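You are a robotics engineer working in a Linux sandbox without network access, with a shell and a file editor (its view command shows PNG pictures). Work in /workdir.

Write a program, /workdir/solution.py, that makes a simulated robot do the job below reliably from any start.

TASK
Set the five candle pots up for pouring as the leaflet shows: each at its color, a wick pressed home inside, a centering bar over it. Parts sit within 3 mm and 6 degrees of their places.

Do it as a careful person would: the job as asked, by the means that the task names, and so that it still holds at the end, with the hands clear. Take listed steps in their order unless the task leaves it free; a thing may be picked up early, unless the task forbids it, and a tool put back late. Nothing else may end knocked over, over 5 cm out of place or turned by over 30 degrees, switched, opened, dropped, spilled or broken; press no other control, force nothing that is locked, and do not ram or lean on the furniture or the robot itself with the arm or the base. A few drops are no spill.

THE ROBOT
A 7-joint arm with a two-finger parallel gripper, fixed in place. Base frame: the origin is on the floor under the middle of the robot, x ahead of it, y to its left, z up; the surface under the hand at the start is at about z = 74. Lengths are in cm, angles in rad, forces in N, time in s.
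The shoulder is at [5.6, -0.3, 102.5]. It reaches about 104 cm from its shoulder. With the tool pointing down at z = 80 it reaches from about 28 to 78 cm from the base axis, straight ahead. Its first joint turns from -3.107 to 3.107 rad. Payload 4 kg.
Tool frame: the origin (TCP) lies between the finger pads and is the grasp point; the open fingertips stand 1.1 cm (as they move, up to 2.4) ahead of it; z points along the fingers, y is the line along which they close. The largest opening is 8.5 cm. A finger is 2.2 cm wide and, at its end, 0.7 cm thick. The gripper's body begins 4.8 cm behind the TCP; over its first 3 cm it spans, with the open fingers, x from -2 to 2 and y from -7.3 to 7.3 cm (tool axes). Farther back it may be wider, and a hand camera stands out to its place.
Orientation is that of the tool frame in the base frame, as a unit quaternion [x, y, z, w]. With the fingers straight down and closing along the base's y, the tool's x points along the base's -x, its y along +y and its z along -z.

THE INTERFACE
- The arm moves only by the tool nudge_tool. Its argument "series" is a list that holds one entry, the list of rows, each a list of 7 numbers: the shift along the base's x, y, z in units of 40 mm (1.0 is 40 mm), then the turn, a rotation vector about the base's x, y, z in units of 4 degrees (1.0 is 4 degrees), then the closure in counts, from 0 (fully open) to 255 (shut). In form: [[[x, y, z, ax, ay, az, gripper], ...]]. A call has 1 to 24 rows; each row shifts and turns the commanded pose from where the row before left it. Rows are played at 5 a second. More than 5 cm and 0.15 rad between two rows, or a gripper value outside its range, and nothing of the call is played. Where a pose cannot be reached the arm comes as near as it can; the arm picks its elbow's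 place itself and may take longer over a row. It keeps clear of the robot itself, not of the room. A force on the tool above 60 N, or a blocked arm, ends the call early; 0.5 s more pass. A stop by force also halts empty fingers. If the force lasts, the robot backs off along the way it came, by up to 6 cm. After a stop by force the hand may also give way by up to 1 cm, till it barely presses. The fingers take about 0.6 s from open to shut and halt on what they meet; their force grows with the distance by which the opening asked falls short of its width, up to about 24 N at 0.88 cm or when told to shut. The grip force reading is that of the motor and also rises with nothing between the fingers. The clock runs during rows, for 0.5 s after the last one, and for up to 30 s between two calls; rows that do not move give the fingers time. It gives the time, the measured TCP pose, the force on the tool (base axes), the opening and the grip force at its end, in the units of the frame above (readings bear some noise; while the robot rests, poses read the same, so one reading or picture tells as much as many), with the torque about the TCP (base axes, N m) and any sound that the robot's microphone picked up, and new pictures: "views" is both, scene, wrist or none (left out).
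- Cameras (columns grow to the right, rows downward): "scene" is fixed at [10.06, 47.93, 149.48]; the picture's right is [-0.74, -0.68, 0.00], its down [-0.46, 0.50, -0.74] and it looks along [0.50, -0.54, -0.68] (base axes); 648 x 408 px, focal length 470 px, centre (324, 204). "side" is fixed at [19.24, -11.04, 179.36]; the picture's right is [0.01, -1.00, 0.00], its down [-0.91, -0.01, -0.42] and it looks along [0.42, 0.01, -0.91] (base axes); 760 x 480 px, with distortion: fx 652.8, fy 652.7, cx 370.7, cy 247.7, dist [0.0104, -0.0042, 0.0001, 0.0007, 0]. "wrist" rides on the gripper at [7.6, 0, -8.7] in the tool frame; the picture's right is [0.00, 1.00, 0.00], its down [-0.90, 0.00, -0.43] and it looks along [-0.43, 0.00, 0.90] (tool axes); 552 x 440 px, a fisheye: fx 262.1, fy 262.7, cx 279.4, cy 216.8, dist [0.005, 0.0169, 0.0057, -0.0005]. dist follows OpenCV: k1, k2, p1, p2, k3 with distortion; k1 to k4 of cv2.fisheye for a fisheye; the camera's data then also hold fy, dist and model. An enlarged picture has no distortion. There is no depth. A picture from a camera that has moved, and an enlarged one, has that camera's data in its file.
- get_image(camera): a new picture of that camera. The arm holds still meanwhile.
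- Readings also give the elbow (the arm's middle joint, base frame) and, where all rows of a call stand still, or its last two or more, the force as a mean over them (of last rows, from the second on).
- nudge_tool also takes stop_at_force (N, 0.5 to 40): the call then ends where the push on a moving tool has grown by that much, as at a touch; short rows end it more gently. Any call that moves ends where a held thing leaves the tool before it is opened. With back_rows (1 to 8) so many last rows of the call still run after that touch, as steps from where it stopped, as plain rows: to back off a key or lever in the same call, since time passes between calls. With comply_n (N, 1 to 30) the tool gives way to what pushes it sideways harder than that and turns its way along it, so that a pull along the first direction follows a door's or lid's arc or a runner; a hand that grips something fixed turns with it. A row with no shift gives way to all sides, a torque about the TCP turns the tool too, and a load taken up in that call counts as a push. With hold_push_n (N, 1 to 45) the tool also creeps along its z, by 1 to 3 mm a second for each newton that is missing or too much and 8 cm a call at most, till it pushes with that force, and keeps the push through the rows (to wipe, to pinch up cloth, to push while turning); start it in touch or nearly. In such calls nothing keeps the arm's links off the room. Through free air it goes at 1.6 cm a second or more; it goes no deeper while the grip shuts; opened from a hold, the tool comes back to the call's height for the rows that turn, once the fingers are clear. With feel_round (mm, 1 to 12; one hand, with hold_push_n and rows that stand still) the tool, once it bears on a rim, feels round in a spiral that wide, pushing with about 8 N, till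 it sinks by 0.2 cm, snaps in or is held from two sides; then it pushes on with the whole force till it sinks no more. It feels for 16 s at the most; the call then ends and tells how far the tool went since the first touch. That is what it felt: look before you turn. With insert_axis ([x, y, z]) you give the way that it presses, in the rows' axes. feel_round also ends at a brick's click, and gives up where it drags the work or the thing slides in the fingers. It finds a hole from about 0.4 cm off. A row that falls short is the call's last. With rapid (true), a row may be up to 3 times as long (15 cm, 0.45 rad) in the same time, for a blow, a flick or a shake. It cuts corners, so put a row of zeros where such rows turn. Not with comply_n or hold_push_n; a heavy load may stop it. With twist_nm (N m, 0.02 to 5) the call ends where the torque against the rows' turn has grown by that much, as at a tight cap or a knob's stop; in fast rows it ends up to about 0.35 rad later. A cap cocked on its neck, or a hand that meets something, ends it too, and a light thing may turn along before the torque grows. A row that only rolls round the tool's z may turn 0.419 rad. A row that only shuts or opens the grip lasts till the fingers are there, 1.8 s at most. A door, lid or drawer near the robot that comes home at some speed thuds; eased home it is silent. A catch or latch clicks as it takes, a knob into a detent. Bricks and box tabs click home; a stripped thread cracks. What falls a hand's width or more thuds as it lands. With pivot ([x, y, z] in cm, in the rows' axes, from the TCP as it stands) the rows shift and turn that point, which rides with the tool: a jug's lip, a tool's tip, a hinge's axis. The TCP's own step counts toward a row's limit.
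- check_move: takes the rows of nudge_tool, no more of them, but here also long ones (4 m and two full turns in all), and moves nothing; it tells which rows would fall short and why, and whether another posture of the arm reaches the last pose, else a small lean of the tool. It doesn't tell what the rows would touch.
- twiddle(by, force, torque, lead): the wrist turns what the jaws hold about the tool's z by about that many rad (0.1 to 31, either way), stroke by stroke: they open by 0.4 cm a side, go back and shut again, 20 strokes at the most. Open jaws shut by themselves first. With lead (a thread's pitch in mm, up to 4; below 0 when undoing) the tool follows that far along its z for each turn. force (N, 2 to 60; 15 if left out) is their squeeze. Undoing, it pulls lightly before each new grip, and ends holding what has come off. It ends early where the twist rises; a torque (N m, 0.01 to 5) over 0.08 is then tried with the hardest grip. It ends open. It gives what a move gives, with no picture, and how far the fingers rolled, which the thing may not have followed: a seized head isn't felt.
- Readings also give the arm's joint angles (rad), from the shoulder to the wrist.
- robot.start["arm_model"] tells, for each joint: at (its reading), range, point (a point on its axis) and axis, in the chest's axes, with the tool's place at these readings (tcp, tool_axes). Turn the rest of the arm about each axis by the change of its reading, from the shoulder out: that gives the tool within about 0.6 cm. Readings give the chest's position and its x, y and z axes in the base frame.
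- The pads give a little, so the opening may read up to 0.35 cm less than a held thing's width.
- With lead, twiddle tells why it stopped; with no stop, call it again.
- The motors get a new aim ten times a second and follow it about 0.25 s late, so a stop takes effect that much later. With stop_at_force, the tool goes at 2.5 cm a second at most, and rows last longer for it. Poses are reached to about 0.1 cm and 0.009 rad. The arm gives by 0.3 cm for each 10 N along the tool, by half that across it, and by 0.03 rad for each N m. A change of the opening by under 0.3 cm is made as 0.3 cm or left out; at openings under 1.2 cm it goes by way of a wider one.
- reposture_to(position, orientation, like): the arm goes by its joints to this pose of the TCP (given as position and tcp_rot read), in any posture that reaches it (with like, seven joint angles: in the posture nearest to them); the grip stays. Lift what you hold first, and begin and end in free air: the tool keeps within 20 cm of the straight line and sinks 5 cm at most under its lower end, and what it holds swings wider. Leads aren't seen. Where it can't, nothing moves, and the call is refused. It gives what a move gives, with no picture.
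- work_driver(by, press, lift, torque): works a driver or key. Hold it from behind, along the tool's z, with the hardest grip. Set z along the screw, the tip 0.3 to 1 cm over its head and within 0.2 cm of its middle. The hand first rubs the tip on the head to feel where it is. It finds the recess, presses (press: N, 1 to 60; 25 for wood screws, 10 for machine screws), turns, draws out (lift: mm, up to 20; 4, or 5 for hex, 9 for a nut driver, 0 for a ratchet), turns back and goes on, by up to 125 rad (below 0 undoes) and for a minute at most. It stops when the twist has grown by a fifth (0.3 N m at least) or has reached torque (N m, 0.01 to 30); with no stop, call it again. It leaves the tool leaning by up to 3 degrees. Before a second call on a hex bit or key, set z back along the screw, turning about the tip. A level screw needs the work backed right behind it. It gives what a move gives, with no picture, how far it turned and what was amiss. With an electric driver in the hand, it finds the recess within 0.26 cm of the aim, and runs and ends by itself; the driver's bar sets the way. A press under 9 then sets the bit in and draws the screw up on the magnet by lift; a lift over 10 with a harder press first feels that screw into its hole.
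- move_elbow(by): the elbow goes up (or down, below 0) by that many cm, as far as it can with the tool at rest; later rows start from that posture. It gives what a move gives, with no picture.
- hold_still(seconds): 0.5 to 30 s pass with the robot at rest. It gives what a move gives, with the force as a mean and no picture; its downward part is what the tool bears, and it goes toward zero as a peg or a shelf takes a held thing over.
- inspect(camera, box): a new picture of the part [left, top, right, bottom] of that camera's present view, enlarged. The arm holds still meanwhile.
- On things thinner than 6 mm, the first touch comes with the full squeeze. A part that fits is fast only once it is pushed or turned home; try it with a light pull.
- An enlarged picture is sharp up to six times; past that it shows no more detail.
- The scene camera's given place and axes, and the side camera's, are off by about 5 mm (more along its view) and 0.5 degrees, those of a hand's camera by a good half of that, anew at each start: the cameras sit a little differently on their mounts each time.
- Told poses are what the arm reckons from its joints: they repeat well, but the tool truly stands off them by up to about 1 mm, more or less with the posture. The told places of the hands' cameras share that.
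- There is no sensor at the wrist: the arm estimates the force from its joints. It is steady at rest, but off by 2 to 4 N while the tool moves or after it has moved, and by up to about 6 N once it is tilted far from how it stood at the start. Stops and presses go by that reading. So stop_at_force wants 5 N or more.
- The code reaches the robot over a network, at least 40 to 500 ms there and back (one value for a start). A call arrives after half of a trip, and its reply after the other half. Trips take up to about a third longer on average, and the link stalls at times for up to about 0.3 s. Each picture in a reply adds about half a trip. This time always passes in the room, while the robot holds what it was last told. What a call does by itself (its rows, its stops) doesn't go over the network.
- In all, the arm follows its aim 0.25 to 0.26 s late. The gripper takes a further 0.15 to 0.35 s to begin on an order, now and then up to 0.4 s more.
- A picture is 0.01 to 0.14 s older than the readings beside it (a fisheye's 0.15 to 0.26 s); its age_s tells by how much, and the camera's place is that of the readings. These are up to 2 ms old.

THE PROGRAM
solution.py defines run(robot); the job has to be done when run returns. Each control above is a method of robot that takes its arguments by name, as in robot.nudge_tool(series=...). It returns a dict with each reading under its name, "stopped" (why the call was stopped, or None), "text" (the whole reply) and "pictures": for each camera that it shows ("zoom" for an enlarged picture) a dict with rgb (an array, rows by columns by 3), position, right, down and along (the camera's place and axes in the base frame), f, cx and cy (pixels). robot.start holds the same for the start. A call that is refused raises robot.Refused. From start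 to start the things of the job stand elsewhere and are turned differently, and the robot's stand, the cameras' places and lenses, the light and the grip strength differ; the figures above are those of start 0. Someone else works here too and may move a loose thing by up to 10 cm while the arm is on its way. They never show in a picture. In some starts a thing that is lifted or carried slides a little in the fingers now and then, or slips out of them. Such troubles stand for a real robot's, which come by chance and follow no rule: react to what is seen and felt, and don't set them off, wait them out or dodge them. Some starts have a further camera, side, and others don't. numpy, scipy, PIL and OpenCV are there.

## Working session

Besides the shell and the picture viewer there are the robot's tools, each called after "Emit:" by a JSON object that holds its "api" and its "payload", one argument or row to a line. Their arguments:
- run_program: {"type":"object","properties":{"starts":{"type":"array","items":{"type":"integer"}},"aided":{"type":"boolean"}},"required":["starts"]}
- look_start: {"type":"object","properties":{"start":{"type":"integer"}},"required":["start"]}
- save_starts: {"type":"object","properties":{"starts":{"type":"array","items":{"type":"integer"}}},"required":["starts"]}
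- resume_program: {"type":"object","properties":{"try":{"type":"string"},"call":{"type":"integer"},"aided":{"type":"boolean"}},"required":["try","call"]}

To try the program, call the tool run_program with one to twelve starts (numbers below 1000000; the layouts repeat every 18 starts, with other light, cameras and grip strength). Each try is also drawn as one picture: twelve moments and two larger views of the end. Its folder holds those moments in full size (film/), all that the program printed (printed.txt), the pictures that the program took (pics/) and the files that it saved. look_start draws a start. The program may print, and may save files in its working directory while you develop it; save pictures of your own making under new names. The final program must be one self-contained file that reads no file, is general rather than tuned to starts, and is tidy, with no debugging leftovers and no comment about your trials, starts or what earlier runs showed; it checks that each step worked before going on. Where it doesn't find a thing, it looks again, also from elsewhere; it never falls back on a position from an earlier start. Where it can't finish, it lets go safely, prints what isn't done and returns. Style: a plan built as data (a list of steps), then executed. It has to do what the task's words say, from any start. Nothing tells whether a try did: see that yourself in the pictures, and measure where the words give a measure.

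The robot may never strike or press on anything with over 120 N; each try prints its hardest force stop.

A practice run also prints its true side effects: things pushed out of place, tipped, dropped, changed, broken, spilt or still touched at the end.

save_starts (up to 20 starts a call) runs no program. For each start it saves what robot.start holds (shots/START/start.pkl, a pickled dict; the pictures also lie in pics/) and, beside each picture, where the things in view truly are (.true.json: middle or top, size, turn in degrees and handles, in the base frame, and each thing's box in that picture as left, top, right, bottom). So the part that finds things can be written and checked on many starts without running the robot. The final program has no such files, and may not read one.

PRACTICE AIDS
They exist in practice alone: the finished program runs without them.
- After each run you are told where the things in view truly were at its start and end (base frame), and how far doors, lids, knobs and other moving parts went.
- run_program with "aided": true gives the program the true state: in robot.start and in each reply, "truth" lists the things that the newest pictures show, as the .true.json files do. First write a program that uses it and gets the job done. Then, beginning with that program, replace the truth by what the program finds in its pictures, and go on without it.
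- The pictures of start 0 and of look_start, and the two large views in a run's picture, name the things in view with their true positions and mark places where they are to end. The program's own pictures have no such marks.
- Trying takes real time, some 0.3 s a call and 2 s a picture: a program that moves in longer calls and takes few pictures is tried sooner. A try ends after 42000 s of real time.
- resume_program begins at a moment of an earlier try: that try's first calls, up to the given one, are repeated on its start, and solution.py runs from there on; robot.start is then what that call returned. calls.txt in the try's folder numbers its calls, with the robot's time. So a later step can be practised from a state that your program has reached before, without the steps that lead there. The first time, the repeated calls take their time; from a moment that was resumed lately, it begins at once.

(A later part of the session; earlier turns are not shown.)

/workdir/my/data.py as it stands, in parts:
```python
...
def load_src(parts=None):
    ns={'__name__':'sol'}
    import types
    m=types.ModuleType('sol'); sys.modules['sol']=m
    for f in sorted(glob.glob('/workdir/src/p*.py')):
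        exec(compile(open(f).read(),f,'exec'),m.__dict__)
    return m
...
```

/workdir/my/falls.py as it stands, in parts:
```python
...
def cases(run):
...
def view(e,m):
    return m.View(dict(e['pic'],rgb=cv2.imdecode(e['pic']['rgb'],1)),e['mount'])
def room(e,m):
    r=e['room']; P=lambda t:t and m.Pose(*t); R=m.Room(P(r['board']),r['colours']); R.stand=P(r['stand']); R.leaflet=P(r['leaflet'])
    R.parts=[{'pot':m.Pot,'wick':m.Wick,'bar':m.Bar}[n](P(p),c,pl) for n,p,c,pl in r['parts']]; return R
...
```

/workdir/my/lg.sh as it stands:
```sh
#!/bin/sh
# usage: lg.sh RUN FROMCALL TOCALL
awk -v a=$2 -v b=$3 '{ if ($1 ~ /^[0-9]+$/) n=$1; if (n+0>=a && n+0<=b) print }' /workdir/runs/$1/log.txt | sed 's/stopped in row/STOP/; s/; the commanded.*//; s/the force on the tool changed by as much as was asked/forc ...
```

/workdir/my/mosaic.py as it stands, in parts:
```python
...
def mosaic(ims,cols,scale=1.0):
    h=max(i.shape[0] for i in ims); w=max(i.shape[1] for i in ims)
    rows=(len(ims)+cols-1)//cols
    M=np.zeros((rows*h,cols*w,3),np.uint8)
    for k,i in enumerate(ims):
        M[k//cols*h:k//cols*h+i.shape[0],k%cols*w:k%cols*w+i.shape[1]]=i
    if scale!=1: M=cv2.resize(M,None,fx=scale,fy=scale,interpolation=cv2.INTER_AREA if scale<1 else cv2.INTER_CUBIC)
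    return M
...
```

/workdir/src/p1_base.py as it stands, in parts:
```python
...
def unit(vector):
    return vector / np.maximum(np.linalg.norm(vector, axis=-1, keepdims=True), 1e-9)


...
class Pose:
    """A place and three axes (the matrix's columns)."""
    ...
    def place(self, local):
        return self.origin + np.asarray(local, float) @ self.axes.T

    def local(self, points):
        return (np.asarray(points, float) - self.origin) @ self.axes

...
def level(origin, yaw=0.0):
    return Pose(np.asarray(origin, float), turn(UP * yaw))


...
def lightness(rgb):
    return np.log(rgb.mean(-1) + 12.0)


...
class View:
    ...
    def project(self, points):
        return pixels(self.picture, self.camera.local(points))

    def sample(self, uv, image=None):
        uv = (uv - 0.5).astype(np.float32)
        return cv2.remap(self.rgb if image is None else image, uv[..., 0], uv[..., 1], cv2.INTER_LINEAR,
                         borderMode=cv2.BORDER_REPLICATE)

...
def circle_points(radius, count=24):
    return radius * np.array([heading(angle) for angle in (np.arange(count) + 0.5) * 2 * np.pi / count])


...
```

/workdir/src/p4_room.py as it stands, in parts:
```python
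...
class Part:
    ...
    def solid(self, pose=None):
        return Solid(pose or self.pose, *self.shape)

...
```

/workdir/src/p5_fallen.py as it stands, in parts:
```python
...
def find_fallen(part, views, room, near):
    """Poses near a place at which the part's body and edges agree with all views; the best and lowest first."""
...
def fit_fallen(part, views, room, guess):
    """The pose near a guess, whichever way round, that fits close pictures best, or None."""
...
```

Emit:
{"api": "run_program", "payload": {
  "starts": [4,10,11],
  "aided": true
}}

```text
start 4: the program ran to its end; ended at 722 s after 353 calls; force stops 0; side effects: none; picture: runs/020_start4/film.png
truly, at the start (base frame, cm): red candle pot middle [68.8, 35.8, 77.1], turned 142.0 degrees; centering bar middle [51.5, -30.0, 74.7], turned -18.0 degrees; cream candle pot middle [71.6, 25.0, 77.1], turned 55.0 degrees; centering bar middle [61.9, -31.8, 74.7], turned -114.0 degrees; teal candle pot middle [58.8, 25.2, 77.1], turned 25.0 degrees; centering bar middle [70.0, -32.1, 74.7], turned 175.0 degrees; yellow candle pot middle [73.8, 15.6, 77.1], turned -140.0 degrees; centering bar middle [68.3, -49.5, 74.7], turned 93.0 degrees; blue candle pot middle [57.8, 41.2, 77.1], turned -112.0 degrees; centering bar middle [50.1, -44.5, 74.7], turned 45.0 degrees; tabbed wick middle [72.5, 6.6, 79.5], turned -90.0 degrees; tabbed wick middle [72.6, 1.4, 79.5], turned -90.0 degrees; tabbed wick middle [72.6, -3.8, 79.5], turned -90.0 degrees; tabbed wick middle [72.6, -9.0, 79.5], turned -90.0 degrees; tabbed wick middle [72.7, -14.2, 79.5], turned -90.0 degrees; wick stand middle [72.6, -3.8, 74.8], turned -90.0 degrees
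truly, at the end (base frame, cm): red candle pot middle [59.7, 13.8, 77.9], turned 112.0 degrees; centering bar middle [59.8, 13.8, 81.4], turned 0.0 degrees; cream candle pot middle [59.6, 5.4, 77.9], turned 36.0 degrees; centering bar middle [59.7, -11.4, 81.4], turned 0.0 degrees; teal candle pot middle [59.6, -3.0, 77.9], turned -1.0 degrees; centering bar middle [59.7, -19.9, 81.4], turned -180.0 degrees; yellow candle pot middle [59.6, -11.4, 77.9], turned -152.0 degrees; centering bar middle [59.7, -3.0, 81.4], turned 180.0 degrees; blue candle pot middle [59.7, -19.8, 77.9], turned -149.0 degrees; centering bar middle [59.7, 5.4, 81.4], turned 180.0 degrees; tabbed wick middle [59.7, 13.8, 80.1], turned -97.0 degrees; tabbed wick middle [59.6, 5.4, 80.1], turned -94.0 degrees; tabbed wick middle [59.6, -3.0, 80.1], turned -85.0 degrees; tabbed wick middle [59.6, -11.4, 80.1], turned -78.0 degrees; tabbed wick middle [59.7, -19.8, 80.1], turned -72.0 degrees; wick stand middle [72.6, -3.8, 74.8], turned -90.0 degrees
#74 seat_pot Trouble: the fingers did not close on the pot
#170 press_wick Trouble: debug drop: the held thing left the tool
#294 lay_bar Trouble: debug tip drop
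All five pots are set up.

start 10: the program ran to its end; ended at 804 s after 365 calls; force stops 0; side effects: none; picture: runs/020_start10/film.png
truly, at the start (base frame, cm): red candle pot middle [75.6, 26.2, 77.1], turned 7.0 degrees; centering bar middle [46.4, -35.3, 74.7], turned 75.0 degrees; cream candle pot middle [73.1, 18.0, 77.1], turned 103.0 degrees; centering bar middle [60.8, -39.0, 74.7], turned -155.0 degrees; teal candle pot middle [56.8, 16.2, 77.1], turned 147.0 degrees; centering bar middle [72.3, -40.6, 74.7], turned 1.0 degrees; yellow candle pot middle [71.7, 4.7, 77.1], turned -79.0 degrees; centering bar middle [49.9, -48.0, 74.7], turned -112.0 degrees; blue candle pot middle [62.0, 28.1, 77.1], turned 81.0 degrees; centering bar middle [57.9, -54.3, 74.7], turned 141.0 degrees; tabbed wick middle [72.6, -4.4, 79.5], turned -102.0 degrees; tabbed wick middle [71.5, -9.5, 79.5], turned -102.0 degrees; tabbed wick middle [70.4, -14.5, 79.5], turned -102.0 degrees; tabbed wick middle [69.4, -19.6, 79.5], turned -102.0 degrees; tabbed wick middle [68.3, -24.7, 79.5], turned -102.0 degrees
truly, at the end (base frame, cm): red candle pot middle [59.6, 3.8, 77.9], turned -13.0 degrees; centering bar middle [59.7, 3.7, 81.4], turned -180.0 degrees; cream candle pot middle [59.6, -4.6, 77.9], turned 87.0 degrees; centering bar middle [59.8, -21.4, 81.4], turned -180.0 degrees; teal candle pot middle [59.6, -13.0, 77.9], turned -67.0 degrees; centering bar middle [59.8, -29.8, 81.4], turned 0.0 degrees; yellow candle pot middle [59.7, -21.4, 77.9], turned -83.0 degrees; centering bar middle [59.7, -4.7, 81.4], turned 0.0 degrees; blue candle pot middle [59.7, -29.8, 77.9], turned 47.0 degrees; centering bar middle [59.7,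 -12.9, 81.4], turned -180.0 degrees; tabbed wick middle [59.6, 3.8, 80.1], turned -102.0 degrees; tabbed wick middle [59.6, -4.6, 80.1], turned -94.0 degrees; tabbed wick middle [59.6, -13.0, 80.1], turned -89.0 degrees; tabbed wick middle [59.7, -21.4, 80.1], turned -84.0 degrees; tabbed wick middle [59.7, -29.8, 80.1], turned -65.0 degrees; wick stand middle [70.4, -14.5, 74.8], turned -102.0 degrees
#36 seat_pot Trouble: debug tip drop
#303 lay_bar Trouble: debug drop: the held thing left the tool
All five pots are set up.

start 11: the program ran to its end; ended at 1487 s after 669 calls; force stops 0; side effects: none; picture: runs/020_start11/film.png
truly, at the start (base frame, cm): red candle pot middle [69.0, 38.8, 77.1], turned 107.0 degrees; centering bar middle [43.8, -23.1, 74.7], turned 113.0 degrees; cream candle pot middle [72.0, 22.1, 77.1], turned -34.0 degrees; centering bar middle [69.4, -29.4, 74.7], turned 0.0 degrees; teal candle pot middle [49.9, 18.7, 77.1], turned -127.0 degrees; centering bar middle [67.5, -46.6, 74.7], turned -66.0 degrees; yellow candle pot middle [76.9, 10.0, 77.1], turned -12.0 degrees; centering bar middle [41.2, -38.9, 74.7], turned 101.0 degrees; blue candle pot middle [55.9, 38.2, 77.1], turned -1.0 degrees; centering bar middle [48.4, -45.2, 74.7], turned 52.0 degrees; tabbed wick middle [75.0, -0.9, 79.5], turned -92.0 degrees; tabbed wick middle [74.8, -6.1, 79.5], turned -92.0 degrees; tabbed wick middle [74.6, -11.3, 79.5], turned -92.0 degrees; tabbed wick middle [74.4, -16.5, 79.5], turned -92.0 degrees; tabbed wick middle [74.2, -21.7, 79.5], turned -92.0 degrees
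truly, at the end (base frame, cm): red candle pot middle [59.6, 8.7, 77.9], turned 76.0 degrees; centering bar middle [59.8, -8.0, 81.4], turned 180.0 degrees; cream candle pot middle [59.6, 0.3, 77.9], turned -53.0 degrees; centering bar middle [59.6, 8.7, 81.4], turned 0.0 degrees; teal candle pot middle [59.7, -8.1, 77.9], turned -167.0 degrees; centering bar middle [59.4, -24.8, 81.4], turned 0.0 degrees; yellow candle pot middle [59.6, -16.5, 77.9], turned -24.0 degrees; centering bar middle [46.1, -33.3, 77.8], turned -136.0 degrees; blue candle pot middle [59.5, -24.9, 77.9], turned -35.0 degrees; centering bar middle [59.6, -16.5, 81.4], turned 180.0 degrees; tabbed wick middle [59.6, 8.7, 80.1], turned -98.0 degrees; tabbed wick middle [59.6, 0.3, 80.1], turned -72.0 degrees; tabbed wick middle [59.7, -8.1, 80.1], turned -73.0 degrees; tabbed wick middle [59.6, -16.5, 80.1], turned -68.0 degrees; tabbed wick middle [59.5, -24.9, 80.1], turned -70.0 degrees; wick stand middle [74.6, -11.2, 74.8], turned -92.0 degrees
#36 seat_pot Trouble: debug tip drop
#109 seat_pot Trouble: debug tip drop
#148 seat_pot Trouble: the pot is not where it should be in the fingers
#171 tidy Trouble: the fingers did not close on the pot
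#190 tidy Trouble: the fingers did not close on the pot
#235 tidy Trouble: stopped in row 13: the held thing left the tool; the commanded pose is now the measured one
#372 press_wick Trouble: stopped in row 5: the held thing left the tool; the commanded pose is now the measured one
#431 lay_bar Trouble: debug tip drop
#546 tidy Trouble: the fingers did not close on the bar
#566 tidy Trouble: the fingers did not close on the bar
#585 tidy Trouble: the fingers did not close on the bar
#605 tidy Trouble: the fingers did not close on the bar
#651 lay_bar Trouble: there is no room for the fingers
#654 lay_bar Trouble: there is no room for the fingers
#657 lay_bar Trouble: there is no room for the fingers
Not done: lay a bar on the cream pot; check the cream pot.
```

```bash
cd /workdir && sh my/lg.sh 020_start4 66 92; echo; for r in 020_start10 020_start11; do echo $r; grep -nE "MISHAP|located|^==|set_aside|search|refit|above|^cpu" runs/$r/log.txt | grep -v "above [-0]*0\.[0-3]" | cut -c1-150; done
```

```text
66 nudge 11 saf6 t150 [59.52, -11.44, 79.99] F [-0.5, 2.1, 3.4] w 5.55  
      above -0.06
67 nudge 2  t151 [59.53, -11.46, 79.88] F [-0.2, 1.1, 1.5] w 6.72  
68 nudge 7  t153 [59.52, -11.44, 86.89] F [1.0, -0.1, -1.3] w 6.72  
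69 inspect pic 20
   fit [ 59.59 -11.43  81.  ] d [0.11 0.   0.  ] rot [0. 0. 0.] borne 0.93 err [-0.11 -0.03  0.  ] 0 -153.0
== seat_pot cream
      pot [71.36 25.06 80.2 ] cost 0.00 twist 0.00 lean 0.00 open 7.2
70 nudge 16  t157 [71.39, 25.04, 87.0] F [0.6, 1.9, 0.3] w 8.52  
71 get_image pic 21
   fit [71.53 24.92 80.2 ] d [-0.03 -0.    0.  ] rot [0. 0. 0.] borne 1.00 err [-0.07 -0.08  0.  ] 0 55.0
      pot [71.53 24.92 80.2 ] cost 0.00 twist 0.00 lean 0.00 open 7.2
72 nudge 2  t159 [71.55, 24.86, 87.04] F [-1.0, 1.0, -0.1] w 7.2  
73 nudge 17 saf8 t164 [71.52, 24.89, 79.03] F [-0.1, 1.8, 0.5] w 7.2  
74 nudge 2  t166 [71.53, 24.88, 79.06] F [0.0, 1.9, 0.5] w 0.0  
!! MISHAP in seat_pot the fingers did not close on the pot
  - recover
75 nudge 3  t167 [71.53, 24.88, 79.06] F [0.0, 2.0, 0.3] w 0.0  
76 nudge 2  t168 [71.53, 24.88, 79.06] F [-0.1, 1.8, 0.5] w 0.81  
77 nudge 8  t170 [71.56, 24.89, 88.14] F [-1.0, 1.6, -0.3] w 0.81  
  - tidy
  - locate
78 nudge 9  t173 [74.54, 12.16, 93.13] F [0.0, 2.1, 0.0] w 8.49  
79 get_image pic 22
80 nudge 9  t176 [69.92, 24.28, 93.12] F [0.3, 0.2, -0.5] w 8.49  
81 get_image pic 23
82 nudge 9  t178 [65.26, 36.44, 93.12] F [1.7, 0.5, -0.2] w 8.49  
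83 get_image pic 24
84 nudge 11  t182 [59.41, 20.29, 93.12] F [-1.6, 2.3, 0.8] w 8.49  
85 get_image pic 25
86 nudge 12  t190 [79.69, 11.57, 92.05] F [-0.3, 2.2, 0.2] w 8.49  
87 inspect pic 26
88 nudge 9  t192 [75.4, 23.85, 92.05] F [-0.7, 0.4, -0.3] w 8.49  
89 inspect pic 27
90 nudge 9  t195 [71.17, 36.14, 92.08] F [-0.6, 0.8, 0.5] w 8.49  
91 inspect pic 28
92 nudge 10  t198 [66.42, 20.8, 92.1] F [-1.1, 1.8, 0.9] w 8.49  

020_start10
1:== get_bearings
29:== seat_pot teal
44:!! MISHAP in seat_pot debug tip drop
63:      located pot [49.06  9.9  76.7 ] lean 92 score 0.65 borne 0.72 err [-0.04 -0.   -0.1 ] 90 132.0
69:  - set_aside
89:      located pot [45.02  8.02 76.74] lean 92 score 0.94 borne 0.67 err [ 0.02  0.02 -0.06] 90 -168.0
96:  - set_aside
121:      located pot [45.19  8.05 77.05] lean 0 score 1.01 borne 0.73 err [ 0.09  0.05 -0.05] 0 -55.0
122:== seat_pot blue
127:  - search
162:== seat_pot yellow
183:== seat_pot cream
198:      above 1.03
204:== seat_pot red
224:== seat_pot teal
244:== press_wick blue
268:== press_wick yellow
290:== press_wick teal
312:== press_wick cream
334:== press_wick red
358:== lay_bar red
379:== lay_bar cream
401:== lay_bar teal
421:== lay_bar yellow
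432:!! MISHAP in lay_bar debug drop: the held thing left the tool
455:      located bar [ 60.58 -38.1   74.71] lean 0 score 0.91 borne 0.89 err [-0.02 -0.    0.01] 0 -153.0
456:== lay_bar blue
483:== lay_bar yellow
495:      refit 2 best 0.94 [ 1.08 -0.07  1.74] err [-0.12  0.01 -0.23] 0 -180.0
504:== check blue
508:== check yellow
512:== check teal
516:== check cream
520:== check red
525:cpu 70
020_start11
1:== get_bearings
29:== seat_pot teal
44:!! MISHAP in seat_pot debug tip drop
63:      located pot [55.22 25.05 76.73] lean 89 score 0.83 borne 0.67 err [ 0.12  0.05 -0.07] 90 143.0
69:  - set_aside
90:      located pot [43.74 20.79 76.98] lean 0 score 0.87 borne 0.75 err [ 0.04 -0.01 -0.12] 180 96.0
91:== seat_pot blue
113:== seat_pot cream
132:== seat_pot yellow
147:!! MISHAP in seat_pot debug tip drop
170:      located pot [83.44  9.6  77.03] lean 0 score 0.55 borne 0.93 err [ 0.04 -0.   -0.07] 0 -17.0
171:== seat_pot red
190:== seat_pot teal
203:!! MISHAP in check_load the pot is not where it should be in the fingers
204:!! MISHAP in seat_pot the pot is not where it should be in the fingers
207:  - set_aside
210:      above 1.98
229:      located pot [45.2  -7.69 76.96] lean 180 score 0.51 borne 0.80 err [ 0.    0.01 -0.14] 180 59.0
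235:!! MISHAP in tidy the fingers did not close on the pot
254:      located pot [45.19 -7.6  76.98] lean 179 score 0.49 borne 0.74
260:!! MISHAP in tidy the fingers did not close on the pot
279:      located pot [45.14 -7.56 76.93] lean 180 score 0.49 borne 0.80
285:  - set_aside
309:      located pot [44.58 -7.89 76.71] lean 89 score 0.97 borne 0.68 err [ 0.08  0.01 -0.09] 90 11.0
316:  - set_aside
318:!! MISHAP in set_aside stopped in row 13: the held thing left the tool; the commanded pose is now the measured one
319:!! MISHAP in tidy stopped in row 13: the held thing left the tool; the commanded pose is now the measured one
338:      located pot [45.51 -5.52 76.63] lean 90 score 0.95 borne 0.68 err [ 0.01 -0.02 -0.07] 90 9.0
345:  - set_aside
370:      located pot [45.26 -8.01 77.06] lean 0 score 0.98 borne 0.86 err [ 0.06 -0.01 -0.04] 0 -179.0
371:== seat_pot yellow
392:== seat_pot teal
404:      refit 42 best 0.88 [ 0.03 -0.03 -1.09] err [-0.02  0.09 -0.06] 0 -168.0
413:== press_wick blue
437:== press_wick yellow
461:== press_wick teal
485:== press_wick cream
508:== press_wick red
518:!! MISHAP in press_wick stopped in row 5: the held thing left the tool; the commanded pose is now the measured one
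541:      located wick [75.1  -0.86 79.63] lean 0 score 0.49 borne 0.98 err [0.1  0.04 0.13] 0 -94.0
542:== press_wick red
565:== lay_bar red
587:== lay_bar cream
602:!! MISHAP in lay_bar debug tip drop
631:      located bar [ 61.05 -34.06  74.87] lean 90 score 1.02 borne 0.85 err [ 0.05  0.04 -0.03] 90 116.0
637:  - set_aside
641:      above 0.42
658:      located bar [ 48.44 -35.58  74.85] lean 90 score 1.02 borne 0.83 err [ 0.24 -0.18 -0.05] 90 -128.0
664:  - set_aside
686:      located bar [ 45.89 -33.4   74.39] lean 1 score 0.90 borne 0.94 err [-0.01 -0.   -0.31] 180 163.0
692:  - set_aside
712:      located bar [ 45.85 -33.41  74.67] lean 179 score 0.85 borne 0.88 err [ 0.05 -0.01 -0.03] 180 140.0
718:  - set_aside
740:      located bar [ 45.86 -33.45  77.75] lean 90 score 0.93 borne 0.74 err [ 0.06  0.05 -0.05] 90 -131.0
747:!! MISHAP in tidy the fingers did not close on the bar
767:      located bar [ 45.85 -33.39  77.74] lean 90 score 0.93 borne 0.76 err [ 0.05  0.01 -0.06] 90 -131.0
773:!! MISHAP in tidy the fingers did not close on the bar
792:      located bar [ 45.93 -33.38  77.76] lean 90 score 0.92 borne 0.80 err [ 0.03  0.02 -0.04] 90 -131.0
798:!! MISHAP in tidy the fingers did not close on the bar
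817:      located bar [ 46.15 -33.22  77.76] lean 90 score 0.94 borne 0.81 err [ 0.05  0.08 -0.04] 90 44.0
824:!! MISHAP in tidy the fingers did not close on the bar
829:== lay_bar teal
850:== lay_bar yellow
872:== lay_bar blue
893:== lay_bar cream
894:!! MISHAP in choose_grip there is no room for the fingers
895:!! MISHAP in lay_bar there is no room for the fingers
900:== lay_bar cream
901:!! MISHAP in choose_grip there is no room for the fingers
902:!! MISHAP in lay_bar there is no room for the fingers
907:== lay_bar cream
908:!! MISHAP in choose_grip there is no room for the fingers
909:!! MISHAP in lay_bar there is no room for the fingers
914:== check blue
918:== check yellow
922:== check teal
926:== check red
931:cpu 158
```

```bash
cd /workdir && sed -n '60,91p;190,236p' runs/020_start11/log.txt | sed 's/stopped in row/STOP/; s/; the commanded.*//' | cut -c1-160 | grep -v "get_image"
```

```text
49 inspect pic 17
50 nudge 9  t115 [49.5, 36.51, 92.09] F [-0.9, 0.3, -0.8] w 8.51  
51 inspect pic 18
      located pot [55.22 25.05 76.73] lean 89 score 0.83 borne 0.67 err [ 0.12  0.05 -0.07] 90 143.0
      pot [53.36 22.57 76.79] cost 0.85 twist 0.47 lean 0.80 open 7.2
52 nudge 19  t120 [54.45, 24.21, 85.88] F [-0.8, -3.9, 1.7] w 7.24  
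53 nudge 2  t122 [54.45, 24.22, 85.88] F [-0.7, -4.0, 1.7] w 7.24  
54 nudge 19 {'stop_at_force': 8} t126 [54.4, 24.24, 76.94] F [1.1, -7.6, 2.3] w 7.24  
55 nudge 2  t128 [54.43, 24.22, 76.96] F [0.8, -7.0, 2.3] w 5.6  
  - set_aside
56 nudge 24  t134 [43.87, 20.77, 80.54] F [-1.6, 1.7, -1.4] w 5.6  
57 nudge 3  t135 [43.83, 20.81, 80.38] F [-3.4, 3.1, -0.6] w 5.6  
58 nudge 24 {'stop_at_force': 5} t139 [43.78, 20.79, 78.09] F [-3.4, 3.0, 0.7] w 5.6  STOP 19: the force on the tool changed by as much as was asked
      above -0.15
59 nudge 2  t141 [43.78, 20.78, 78.09] F [-3.0, 2.9, 0.5] w 6.71  
60 nudge 7  t143 [43.82, 20.78, 86.09] F [-0.9, 1.7, 1.4] w 6.71  
  - tidy
  - locate
61 nudge 12  t146 [49.83, 9.27, 93.04] F [-1.1, -1.1, -0.3] w 8.51  
63 nudge 10  t149 [48.17, 23.19, 93.02] F [0.4, 0.5, -1.1] w 8.51  
65 nudge 10  t152 [37.4, 32.1, 93.01] F [-0.1, -0.4, 0.0] w 8.51  
67 nudge 13  t160 [49.91, 9.46, 91.99] F [-1.7, -0.3, 2.4] w 8.51  
68 inspect pic 22
69 nudge 9  t163 [48.18, 23.42, 92.0] F [-1.2, -1.7, 0.7] w 8.51  
70 inspect pic 23
71 nudge 9  t166 [37.3, 32.22, 92.03] F [0.7, -2.1, -0.2] w 8.51  
72 inspect pic 24
      located pot [43.74 20.79 76.98] lean 0 score 0.87 borne 0.75 err [ 0.04 -0.01 -0.12] 180 96.0
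== seat_pot blue
== seat_pot teal
      pot [43.75 20.81 80.08] cost 0.00 twist 0.00 lean 0.00 open 7.2
141 nudge 11  t312 [43.75, 20.71, 87.15] F [-1.6, -1.7, 1.9] w 8.48  
   fit [43.73 20.88 80.08] d [-0.02  0.07  0.  ] rot [0. 0. 0.] borne 0.53 err [ 0.02  0.06 -0.12] 180 96.0
      pot [43.73 20.88 80.08] cost 0.00 twist 0.00 lean 0.00 open 7.2
143 nudge 2  t314 [43.74, 20.72, 87.15] F [-1.5, -1.5, 1.9] w 7.2  
144 nudge 17 {'stop_at_force': 8} t319 [43.73, 20.79, 78.82] F [0.1, -1.1, 1.3] w 7.2  
145 nudge 2  t321 [43.74, 20.78, 78.82] F [-0.3, -0.8, 1.9] w 5.6  
146 nudge 24  t326 [59.58, -7.89, 83.06] F [-0.4, -0.4, 0.4] w 5.6  
147 nudge 1  t327 [59.57, -7.89, 83.02] F [-0.5, -0.4, 0.3] w 5.6  
148 inspect pic 44
   fit [59.95 -8.03 84.21] d [0.35 0.15 0.07] rot [0.3  1.56 0.08] borne 0.45 err [ 1.83 -0.23  1.51] 145 69.0
!! MISHAP in check_load the pot is not where it should be in the fingers
!! MISHAP in seat_pot the pot is not where it should be in the fingers
  - recover
149 nudge 3  t331 [59.58, -7.89, 83.03] F [-0.6, -0.5, 0.4] w 5.6  
  - set_aside
150 nudge 11  t334 [45.17, -7.86, 80.99] F [0.0, -1.9, 1.2] w 5.6  
151 nudge 24 {'stop_at_force': 5} t335 [45.25, -7.84, 80.92] F [-1.0, -2.3, 1.2] w 5.6  STOP 4: the force on the tool changed by as much as was asked
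      above 1.98
152 nudge 2  t336 [45.17, -7.79, 80.93] F [-1.3, -1.6, 0.8] w 6.64  
153 nudge 7  t339 [45.13, -7.88, 89.01] F [-0.1, -1.7, -0.8] w 6.64  
154 nudge 2  t340 [45.14, -7.89, 88.89] F [-0.1, -1.6, 0.0] w 7.43  
155 nudge 2  t341 [45.14, -7.89, 88.89] F [-0.2, -1.6, 0.1] w 7.43  
  - tidy
  - locate
156 nudge 9  t344 [42.57, -20.54, 93.04] F [0.3, 0.0, -0.6] w 8.51  
158 nudge 10  t347 [50.34, -8.83, 93.04] F [-1.3, -1.1, 0.2] w 8.51  
160 nudge 10  t350 [47.74, 4.91, 93.0] F [-0.9, -2.1, 0.2] w 8.51  
162 nudge 13  t358 [42.7, -20.33, 92.06] F [0.0, -0.6, 1.3] w 8.51  
163 inspect pic 48
164 nudge 9  t361 [50.38, -8.63, 92.03] F [-1.7, 0.3, 1.2] w 8.51  
165 inspect pic 49
166 nudge 9  t364 [47.66, 5.11, 92.06] F [-0.6, -0.8, -0.7] w 8.51  
167 inspect pic 50
      located pot [45.2  -7.69 76.96] lean 180 score 0.51 borne 0.80 err [ 0.    0.01 -0.14] 180 59.0
      pot [45.18 -7.68 73.86] cost 2.85 twist -0.29 lean 0.55 open 7.2
168 nudge 14  t368 [45.16, -7.65, 85.35] F [-0.2, 0.2, 1.2] w 7.24  
169 nudge 2  t369 [45.16, -7.65, 85.38] F [-0.2, 0.3, 1.1] w 7.24  
170 nudge 19 {'stop_at_force': 8} t374 [45.21, -7.66, 76.4] F [-1.9, -1.1, 1.0] w 7.24  
171 nudge 2  t376 [45.18, -7.65, 76.45] F [-2.2, -0.6, 0.5] w 5.89  
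!! MISHAP in tidy the fingers did not close on the pot
  - recover
```

```bash
cd /workdir && sed -n '624,748p' runs/020_start11/log.txt | sed 's/stopped in row/STOP/; s/; the commanded.*//' | cut -c1-160 | grep -v "get_image" | grep -v "F.*w 8.[45].  $"
```

```text
450 inspect pic 127
452 inspect pic 128
454 inspect pic 129
456 inspect pic 130
      located bar [ 61.05 -34.06  74.87] lean 90 score 1.02 borne 0.85 err [ 0.05  0.04 -0.03] 90 116.0
      bar [ 60.42 -34.36  74.87] cost 3.67 twist -0.57 lean 0.00 open 3.6
457 nudge 20  t992 [60.97, -34.08, 82.56] F [-1.3, -0.7, 0.9] w 3.6  
458 nudge 2  t993 [60.97, -34.1, 82.6] F [-1.4, -0.6, 1.0] w 3.6  
459 nudge 13 {'stop_at_force': 8} t997 [60.95, -34.07, 76.55] F [-1.2, -0.5, -0.1] w 3.6  
460 nudge 2  t998 [60.95, -34.08, 76.58] F [-1.4, 0.2, 0.2] w 1.4  
  - set_aside
461 nudge 24  t1004 [48.39, -35.38, 78.6] F [-0.1, -1.8, 0.8] w 1.4  
462 nudge 4  t1005 [48.19, -35.39, 78.53] F [-1.8, -1.6, -0.2] w 1.4  
463 nudge 24 {'stop_at_force': 5} t1009 [48.15, -35.47, 76.83] F [-1.6, -1.6, 2.3] w 1.4  STOP 15: the force on the tool changed by as much as was asked
      above 0.42
464 nudge 2  t1011 [48.15, -35.47, 76.83] F [-1.4, -1.5, 1.8] w 2.56  
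465 nudge 7  t1013 [48.12, -35.36, 84.83] F [0.2, -1.9, -0.5] w 2.56  
  - tidy
  - locate
473 inspect pic 134
475 inspect pic 135
477 inspect pic 136
      located bar [ 48.44 -35.58  74.85] lean 90 score 1.02 borne 0.83 err [ 0.24 -0.18 -0.05] 90 -128.0
      bar [ 47.89 -35.14  74.85] cost 1.83 twist 0.03 lean 0.90 open 8.53
481 nudge 2  t1052 [47.79, -34.93, 75.84] F [-1.7, -3.0, 1.9] w 7.6  
  - set_aside
482 nudge 24  t1058 [46.05, -34.59, 78.29] F [0.6, -0.7, 0.7] w 7.6  
483 nudge 13  t1061 [45.5, -34.41, 77.63] F [1.1, -4.1, 1.7] w 7.6  
484 nudge 24 {'stop_at_force': 5} t1065 [45.49, -34.42, 75.84] F [-0.7, -3.8, 3.4] w 7.6  STOP 15: the force on the tool changed by as much as was asked
      above 0.23
  - tidy
  - locate
495 inspect pic 140
497 inspect pic 141
499 inspect pic 142
      located bar [ 45.89 -33.4   74.39] lean 1 score 0.90 borne 0.94 err [-0.01 -0.   -0.31] 180 163.0
      bar [ 45.89 -33.4   75.09] cost 0.04 twist 0.40 lean 0.00 open 3.6
500 nudge 10  t1102 [45.91, -33.34, 82.68] F [-2.0, -0.4, 1.0] w 3.56  
501 nudge 2  t1103 [45.92, -33.34, 82.72] F [-1.9, -0.4, 1.0] w 3.56  
502 nudge 13 {'stop_at_force': 8} t1106 [45.92, -33.27, 76.79] F [0.8, -0.4, -0.4] w 3.56  
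503 nudge 2  t1108 [45.85, -33.36, 76.79] F [0.3, 0.2, 0.2] w 1.8  
  - set_aside
504 nudge 9  t1110 [45.76, -33.4, 79.11] F [-0.6, -1.7, 0.5] w 1.8  
505 nudge 24 {'stop_at_force': 5} t1115 [45.76, -33.42, 76.79] F [-0.5, -0.9, 2.8] w 1.8  STOP 18: the force on the tool changed by as much as was asked
      above -0.31
506 nudge 2  t1116 [45.76, -33.42, 76.79] F [-0.3, -1.1, 2.4] w 2.84  
507 nudge 7  t1118 [45.71, -33.38, 84.79] F [-0.8, -1.3, -0.3] w 2.84  
  - tidy
  - locate
515 inspect pic 146
517 inspect pic 147
519 inspect pic 148
      located bar [ 45.85 -33.41  74.67] lean 179 score 0.85 borne 0.88 err [ 0.05 -0.01 -0.03] 180 140.0
      bar [ 45.84 -33.42  73.97] cost 2.92 twist 0.00 lean 0.75 open 3.6
520 nudge 14  t1149 [45.17, -32.75, 82.59] F [-1.2, -2.1, 3.0] w 3.64  
521 nudge 2  t1150 [45.18, -32.77, 82.62] F [-1.1, -2.1, 2.8] w 3.64  
522 nudge 13 {'stop_at_force': 8} t1154 [45.14, -32.81, 76.58] F [-2.1, -3.1, 2.3] w 3.64  
523 nudge 2  t1156 [45.14, -32.8, 76.58] F [-2.1, -2.9, 2.4] w 1.8  
  - set_aside
524 nudge 24  t1161 [44.78, -34.18, 81.41] F [2.7, -2.0, 0.4] w 1.8  
525 nudge 16  t1165 [44.5, -34.88, 80.78] F [1.8, -5.4, 1.1] w 1.8  
526 nudge 24 {'stop_at_force': 5} t1169 [44.53, -34.88, 78.71] F [-0.3, -4.8, 1.7] w 1.8  STOP 16: the force on the tool changed by as much as was asked
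      above -0.02
527 nudge 2  t1170 [44.53, -34.88, 78.71] F [-0.4, -5.2, 1.3] w 2.95  
528 nudge 7  t1172 [44.52, -34.96, 86.71] F [0.6, -5.1, -0.1] w 2.95  
  - tidy
  - locate
537 inspect pic 152
539 inspect pic 153
541 inspect pic 154
      located bar [ 45.86 -33.45  77.75] lean 90 score 0.93 borne 0.74 err [ 0.06  0.05 -0.05] 90 -131.0
      bar [ 46.32 -32.92  77.75] cost 1.57 twist -2.21 lean 0.85 open 2.7
542 nudge 24  t1209 [49.07, -30.16, 89.03] F [-2.5, 2.8, -0.2] w 2.72  
543 nudge 15  t1213 [46.93, -33.03, 85.77] F [-0.3, 2.8, 0.0] w 2.72  
544 nudge 2  t1214 [46.94, -33.03, 85.82] F [-0.3, 2.8, 0.1] w 2.72  
545 nudge 13 {'stop_at_force': 8} t1217 [46.89, -33.07, 79.85] F [-2.1, 3.8, -0.9] w 2.72  
546 nudge 2  t1219 [46.89, -33.06, 79.87] F [-2.1, 3.8, -0.7] w 2.12  
!! MISHAP in tidy the fingers did not close on the bar
  - recover
```

```bash
cd /workdir/my && cat > t_tmp.py <<'EOF'
from falls import *
m=load_src()
L=pickle.load(open('/workdir/runs/020_start11/log2.pkl','rb'))
ims=[cv2.resize(view(L[i],m).rgb[...,::-1].astype(np.uint8),(400,400),interpolation=cv2.INTER_AREA) for i in (16,17,18,22,23,24,134,135,136,140,141,142)]
cv2.imwrite('a.png',mosaic(ims,3))
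EOF
python t_tmp.py
```

```text
(no output)
```

View /workdir/my/a.png

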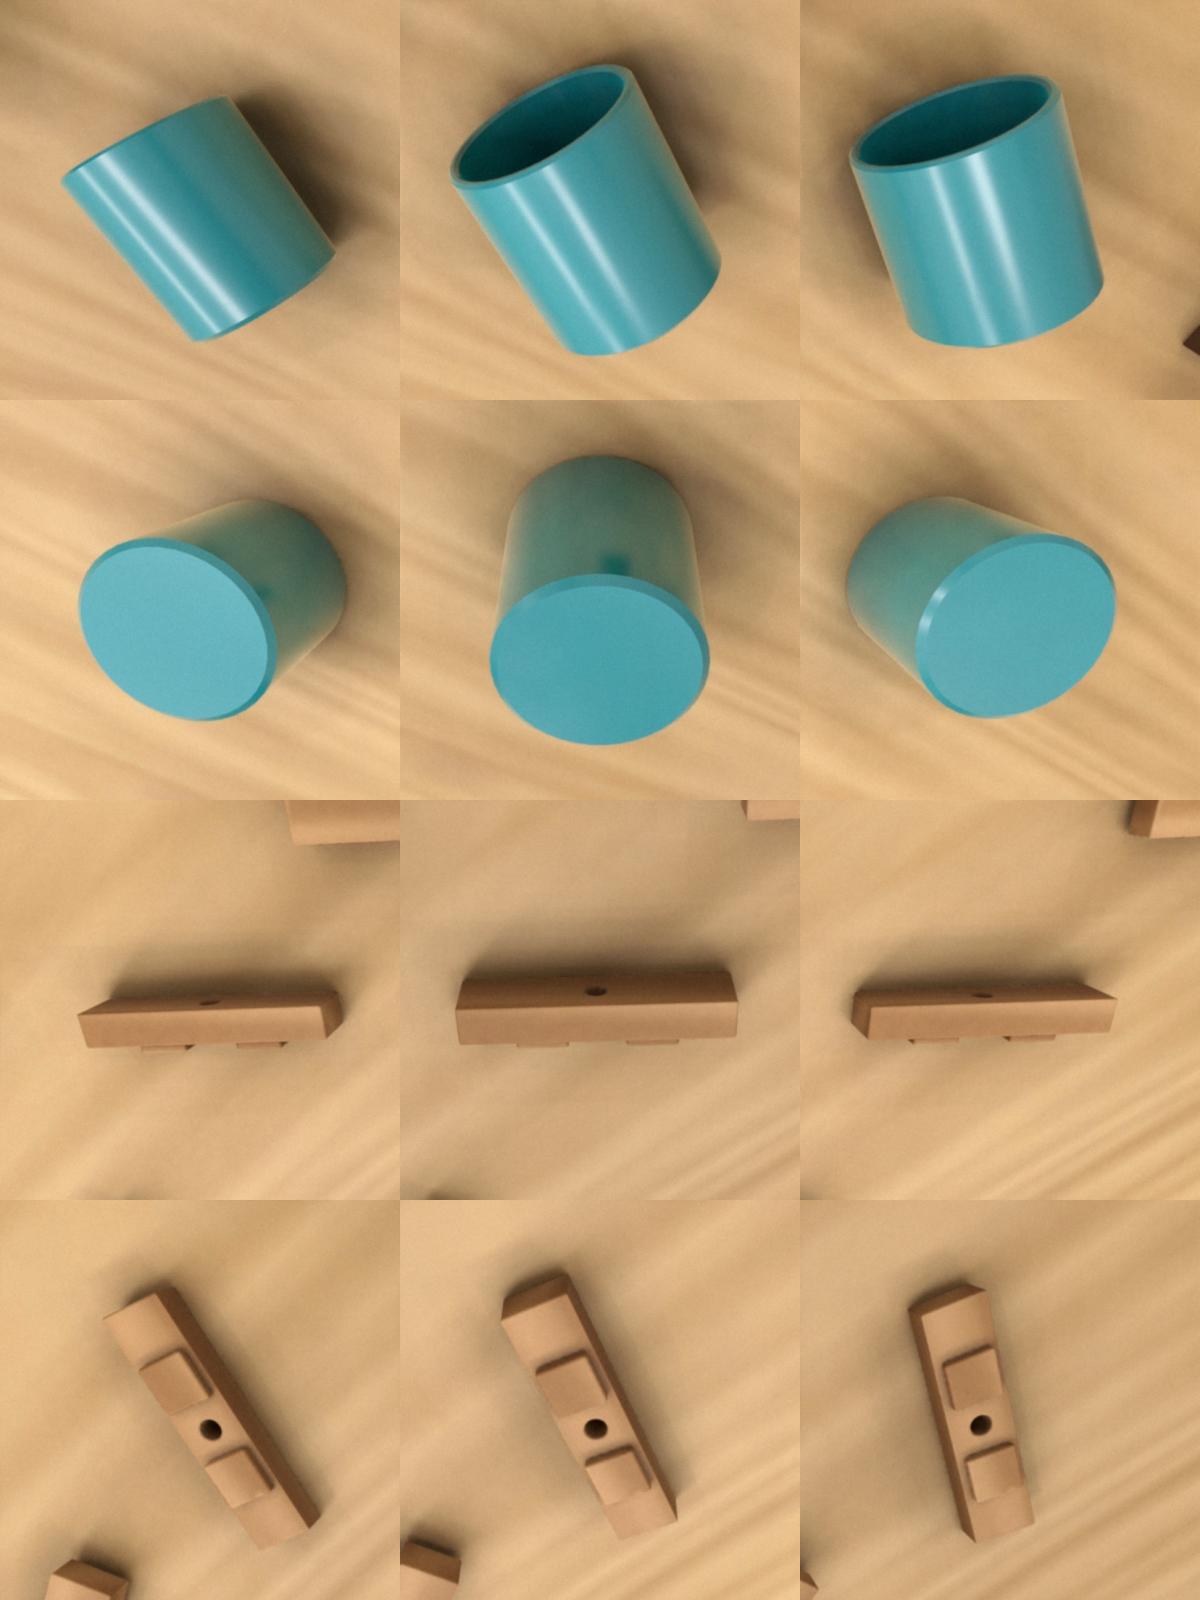

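```bash
cd /workdir/my && cat > mkcases.py <<'EOF'
# caches rough poses + zoom sets of all located pots/bars/wicks: cases.pkl
from falls import *
import os
m=load_src(); K={'pot':m.Pot,'wick':m.Wick,'bar':m.Bar}
C=pickle.load(open('cases.pkl','rb')) if os.path.exists('cases.pkl') else {}
for r in sys.argv[1:]:
  for i,c in enumerate(cases(r)):
    if (r,i) in C: continue
    V=[view(e,m) for e in c['entries'] if e['pic'].get('model')=='fisheye'][:4]; Z=[e for e in c['entries'] if e['pic'].get('model')!='fisheye'][:4]
    if not Z or any(k[0]==r and np.allclose(o['truth']['centre'],c['truth']['centre']) and o['truth']['tilt']==c['truth']['tilt'] for k,o in C.items()): continue
    R=room(c['entries'][0],m); part=K[c['kind']](m.level(c['at']),c['colour'] if c['kind']=='pot' else None)
    g=next((g for g in m.find_fallen(part,V,R,c['at']) if np.linalg.norm(part.solid(g).middle-c['truth']['centre'])<2.5),None)
    if g: C[r,i]=dict(kind=c['kind'],colour=part.colour,truth=c['truth'],Z=Z,e0=dict(room=c['entries'][0]['room']),guess=(g.origin,g.axes))
    print(r,i,c['kind'],c['truth']['tilt'],bool(g),end='; ',flush=True)
pickle.dump(C,open('cases.pkl','wb'))
EOF
time python mkcases.py 017_start6 017_start7 017_start9 018_start7 019_start1 019_start2 020_start4 020_start10 020_start11
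```

```text
017_start6 0 pot 0 True; 017_start6 1 wick 31 True; 017_start6 2 bar 90 True; 017_start6 3 bar 90 True; 017_start6 4 bar 0 True; 017_start7 0 pot 0 True; 017_start7 1 pot 90 True; 017_start7 2 wick 0 True; 017_start7 3 bar 90 True; 017_start9 0 pot 0 True; 017_start9 1 pot 0 True; 017_start9 2 pot 90 True; 017_start9 3 wick 0 True; 017_start9 4 bar 0 True; 018_start7 0 pot 0 True; 018_start7 1 pot 0 True; 018_start7 2 wick 73 True; 019_start1 0 pot 0 True; 019_start1 1 wick 0 True; 019_start1 2 wick 104 True; 019_start1 3 wick 95 True; 019_start1 4 wick 0 True; 019_start1 5 wick 0 True; 019_start1 6 bar 0 True; 019_start1 7 bar 0 True; 019_start1 8 bar 0 True; 019_start2 0 pot 0 True; 019_start2 1 pot 0 True; 019_start2 2 pot 0 True; 019_start2 3 wick 0 True; 019_start2 4 wick 103 True; 019_start2 5 wick 95 True; 019_start2 6 wick 0 True; 019_start2 7 bar 90 True; 019_start2 8 bar 0 True; 019_start2 9 bar 56 True; 019_start2 10 bar 0 True; 019_start2 11 bar 0 True; 020_start4 0 pot 0 True; 020_start4 1 wick 0 True; 020_start4 2 wick 0 True; 020_start4 3 bar 0 True; 020_start10 0 pot 90 True; 020_start10 1 pot 90 True; 020_start10 2 pot 0 True; 020_start10 3 bar 0 True; 020_start11 0 pot 90 True; 020_start11 1 pot 180 True; 020_start11 2 pot 0 True; 020_start11 3 pot 180 True; 020_start11 4 pot 90 True; 020_start11 5 pot 90 True; 020_start11 6 pot 0 True; 020_start11 7 wick 0 True; 020_start11 8 bar 90 False; 020_start11 9 bar 90 True; 020_start11 10 bar 180 True; 020_start11 11 bar 180 True; 020_start11 12 bar 90 True; 020_start11 13 bar 90 True; 020_start11 14 bar 90 True; 020_start11 15 bar 90 True; 
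real	2m27.786s
user	2m21.196s
sys	0m1.923s
```

```bash
cd /workdir/my && cat > t_flip.py <<'EOF'
from falls import *
m=load_src(); K={'pot':m.Pot,'wick':m.Wick,'bar':m.Bar}
C=pickle.load(open('cases.pkl','rb'))
def each(kind):
    for k,c in C.items():
        if c['kind']==kind:
            yield k,c,K[kind](m.level(np.zeros(3)),c['colour']),[view(e,m) for e in c['Z']],room(c['e0'],m),m.Pose(*c['guess'])
if __name__=='__main__':
  for k,c,part,Z,R,g in each('pot'):
    p=m.fit_fallen(part,Z,R,g); out=''
    mid=p@m.level(part.middle)
    for v in Z:
        eye=mid.local(v.camera.origin); s=np.sign(eye[2]); face=m.unit(eye-s*3.1*m.UP)[2]*s
        L=lambda r:m.lightness(v.sample(v.project([mid.place(m.circle_points(r)+s*3.08*m.UP)])))[0]
        out+=' | %+d f%.2f h%.2f %.2f'%(s,face,np.median(L(2.62))-np.median(np.r_[L(1.0),L(1.8)]),np.median(L(2.62)-L(1.9)))
    print(k[0][1:],c['colour'][:3],c['truth']['tilt'],'%.0f'%np.degrees(p.lean),out)
EOF
python t_flip.py
```

```text
17_start6 red 0 0  | +1 f0.85 h1.40 1.27 | +1 f1.00 h0.87 1.06 | +1 f0.85 h0.95 0.80 | +1 f0.89 h0.84 0.80
17_start7 tea 0 0  | +1 f0.79 h1.33 1.22 | +1 f0.76 h1.16 1.05 | +1 f0.80 h1.10 0.97
17_start7 yel 90 91  | +1 f-0.09 h-0.24 -0.21 | +1 f-0.06 h-0.25 -0.16 | -1 f-0.00 h-0.00 -0.00 | -1 f0.35 h0.07 0.04
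17_start9 tea 0 0  | +1 f0.80 h1.41 1.27 | +1 f0.88 h1.30 1.13 | +1 f0.80 h1.04 0.88 | +1 f0.89 h0.87 0.71
17_start9 blu 0 0  | +1 f0.83 h1.62 1.55 | +1 f0.97 h1.04 0.94 | +1 f0.83 h1.01 0.91 | +1 f0.89 h0.90 0.78
17_start9 yel 90 92  | -1 f0.03 h-0.01 0.01 | -1 f-0.07 h0.03 -0.01 | -1 f0.05 h-0.04 -0.03 | -1 f0.35 h-0.05 -0.04
18_start7 blu 0 0  | +1 f0.83 h1.53 1.44 | +1 f0.98 h0.98 0.82 | +1 f0.85 h1.01 0.91 | +1 f0.88 h0.96 0.82
18_start7 red 0 0  | +1 f0.86 h1.37 1.17 | +1 f0.99 h0.78 0.79 | +1 f0.87 h0.83 0.77 | +1 f0.89 h0.91 0.83
19_start1 yel 0 1  | +1 f0.86 h1.22 1.05 | +1 f1.00 h0.78 0.75 | +1 f0.85 h0.83 0.68 | +1 f0.88 h0.72 0.64
19_start2 blu 0 0  | +1 f0.81 h1.42 1.34 | +1 f0.77 h1.27 1.03 | +1 f0.81 h1.11 1.02
19_start2 yel 0 0  | +1 f0.84 h1.28 1.20 | +1 f0.97 h1.01 0.95 | +1 f0.84 h0.94 0.81 | +1 f0.89 h0.72 0.65Traceback (most recent call last):
  File "/workdir/my/t_flip.py", line 11, in <module>
    mid=p@m.level(part.middle)
        ~^~~~~~~~~~~~~~~~~~~~~
TypeError: unsupported operand type(s) for @: 'NoneType' and 'Pose'
```

```bash
cd /workdir/my && sed -i "s/    p=m.fit_fallen(part,Z,R,g); out=''/    p=m.fit_fallen(part,Z,R,g); out=''\n    if p is None: print(k,'NONE',[(round(f[1].mean(),2),len(f[1])) for f in m.fit_fallen.fits],part.solid(g).middle-c['truth']['centre'],np.degrees(g.lean)); continue/" t_flip.py && python t_flip.py | tail -n +12
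```

```text
('019_start2', 2) NONE [(np.float64(0.4), 366), (np.float64(0.53), 557)] [-0.758  0.667  0.235] 165.00989777769155
20_start4 cre 0 0  | +1 f0.87 h1.05 0.85 | +1 f0.99 h0.79 0.71 | +1 f0.85 h0.84 0.71 | +1 f0.89 h0.64 0.56
20_start10 tea 90 89  | +1 f-0.10 h0.00 -0.02 | -1 f0.39 h0.03 -0.00 | -1 f0.35 h0.12 0.04
20_start10 tea 90 92  | +1 f0.32 h0.57 0.40 | -1 f-0.08 h0.07 -0.00 | -1 f0.39 h-0.05 0.00
20_start10 tea 0 0  | +1 f0.82 h1.36 1.39 | +1 f0.77 h1.27 1.06 | +1 f0.81 h1.16 0.82
20_start11 tea 90 88  | -1 f-0.10 h0.17 0.12 | -1 f0.30 h0.57 0.31 | -1 f0.32 h0.46 0.38
20_start11 tea 180 0  | +1 f0.81 h-0.13 -0.13 | +1 f0.77 h-0.01 -0.01 | +1 f0.81 h-0.02 -0.00
20_start11 yel 0 0  | +1 f0.86 h1.04 0.83 | +1 f0.99 h0.84 0.76 | +1 f0.87 h0.91 0.72 | +1 f0.89 h0.71 0.60
20_start11 tea 180 180  | -1 f0.82 h-0.45 -0.37 | -1 f0.78 h-0.07 -0.07 | -1 f0.81 h-0.05 -0.02
20_start11 tea 90 89  | -1 f0.41 h0.63 0.42 | -1 f0.07 h0.51 0.10 | +1 f0.25 h-0.08 -0.08
20_start11 tea 90 90  | +1 f0.43 h0.59 0.36 | +1 f0.04 h0.09 0.02 | -1 f0.27 h-0.04 -0.03
20_start11 tea 0 0  | +1 f0.81 h1.54 1.40 | +1 f0.77 h1.33 1.10 | +1 f0.81 h1.12 0.98
```

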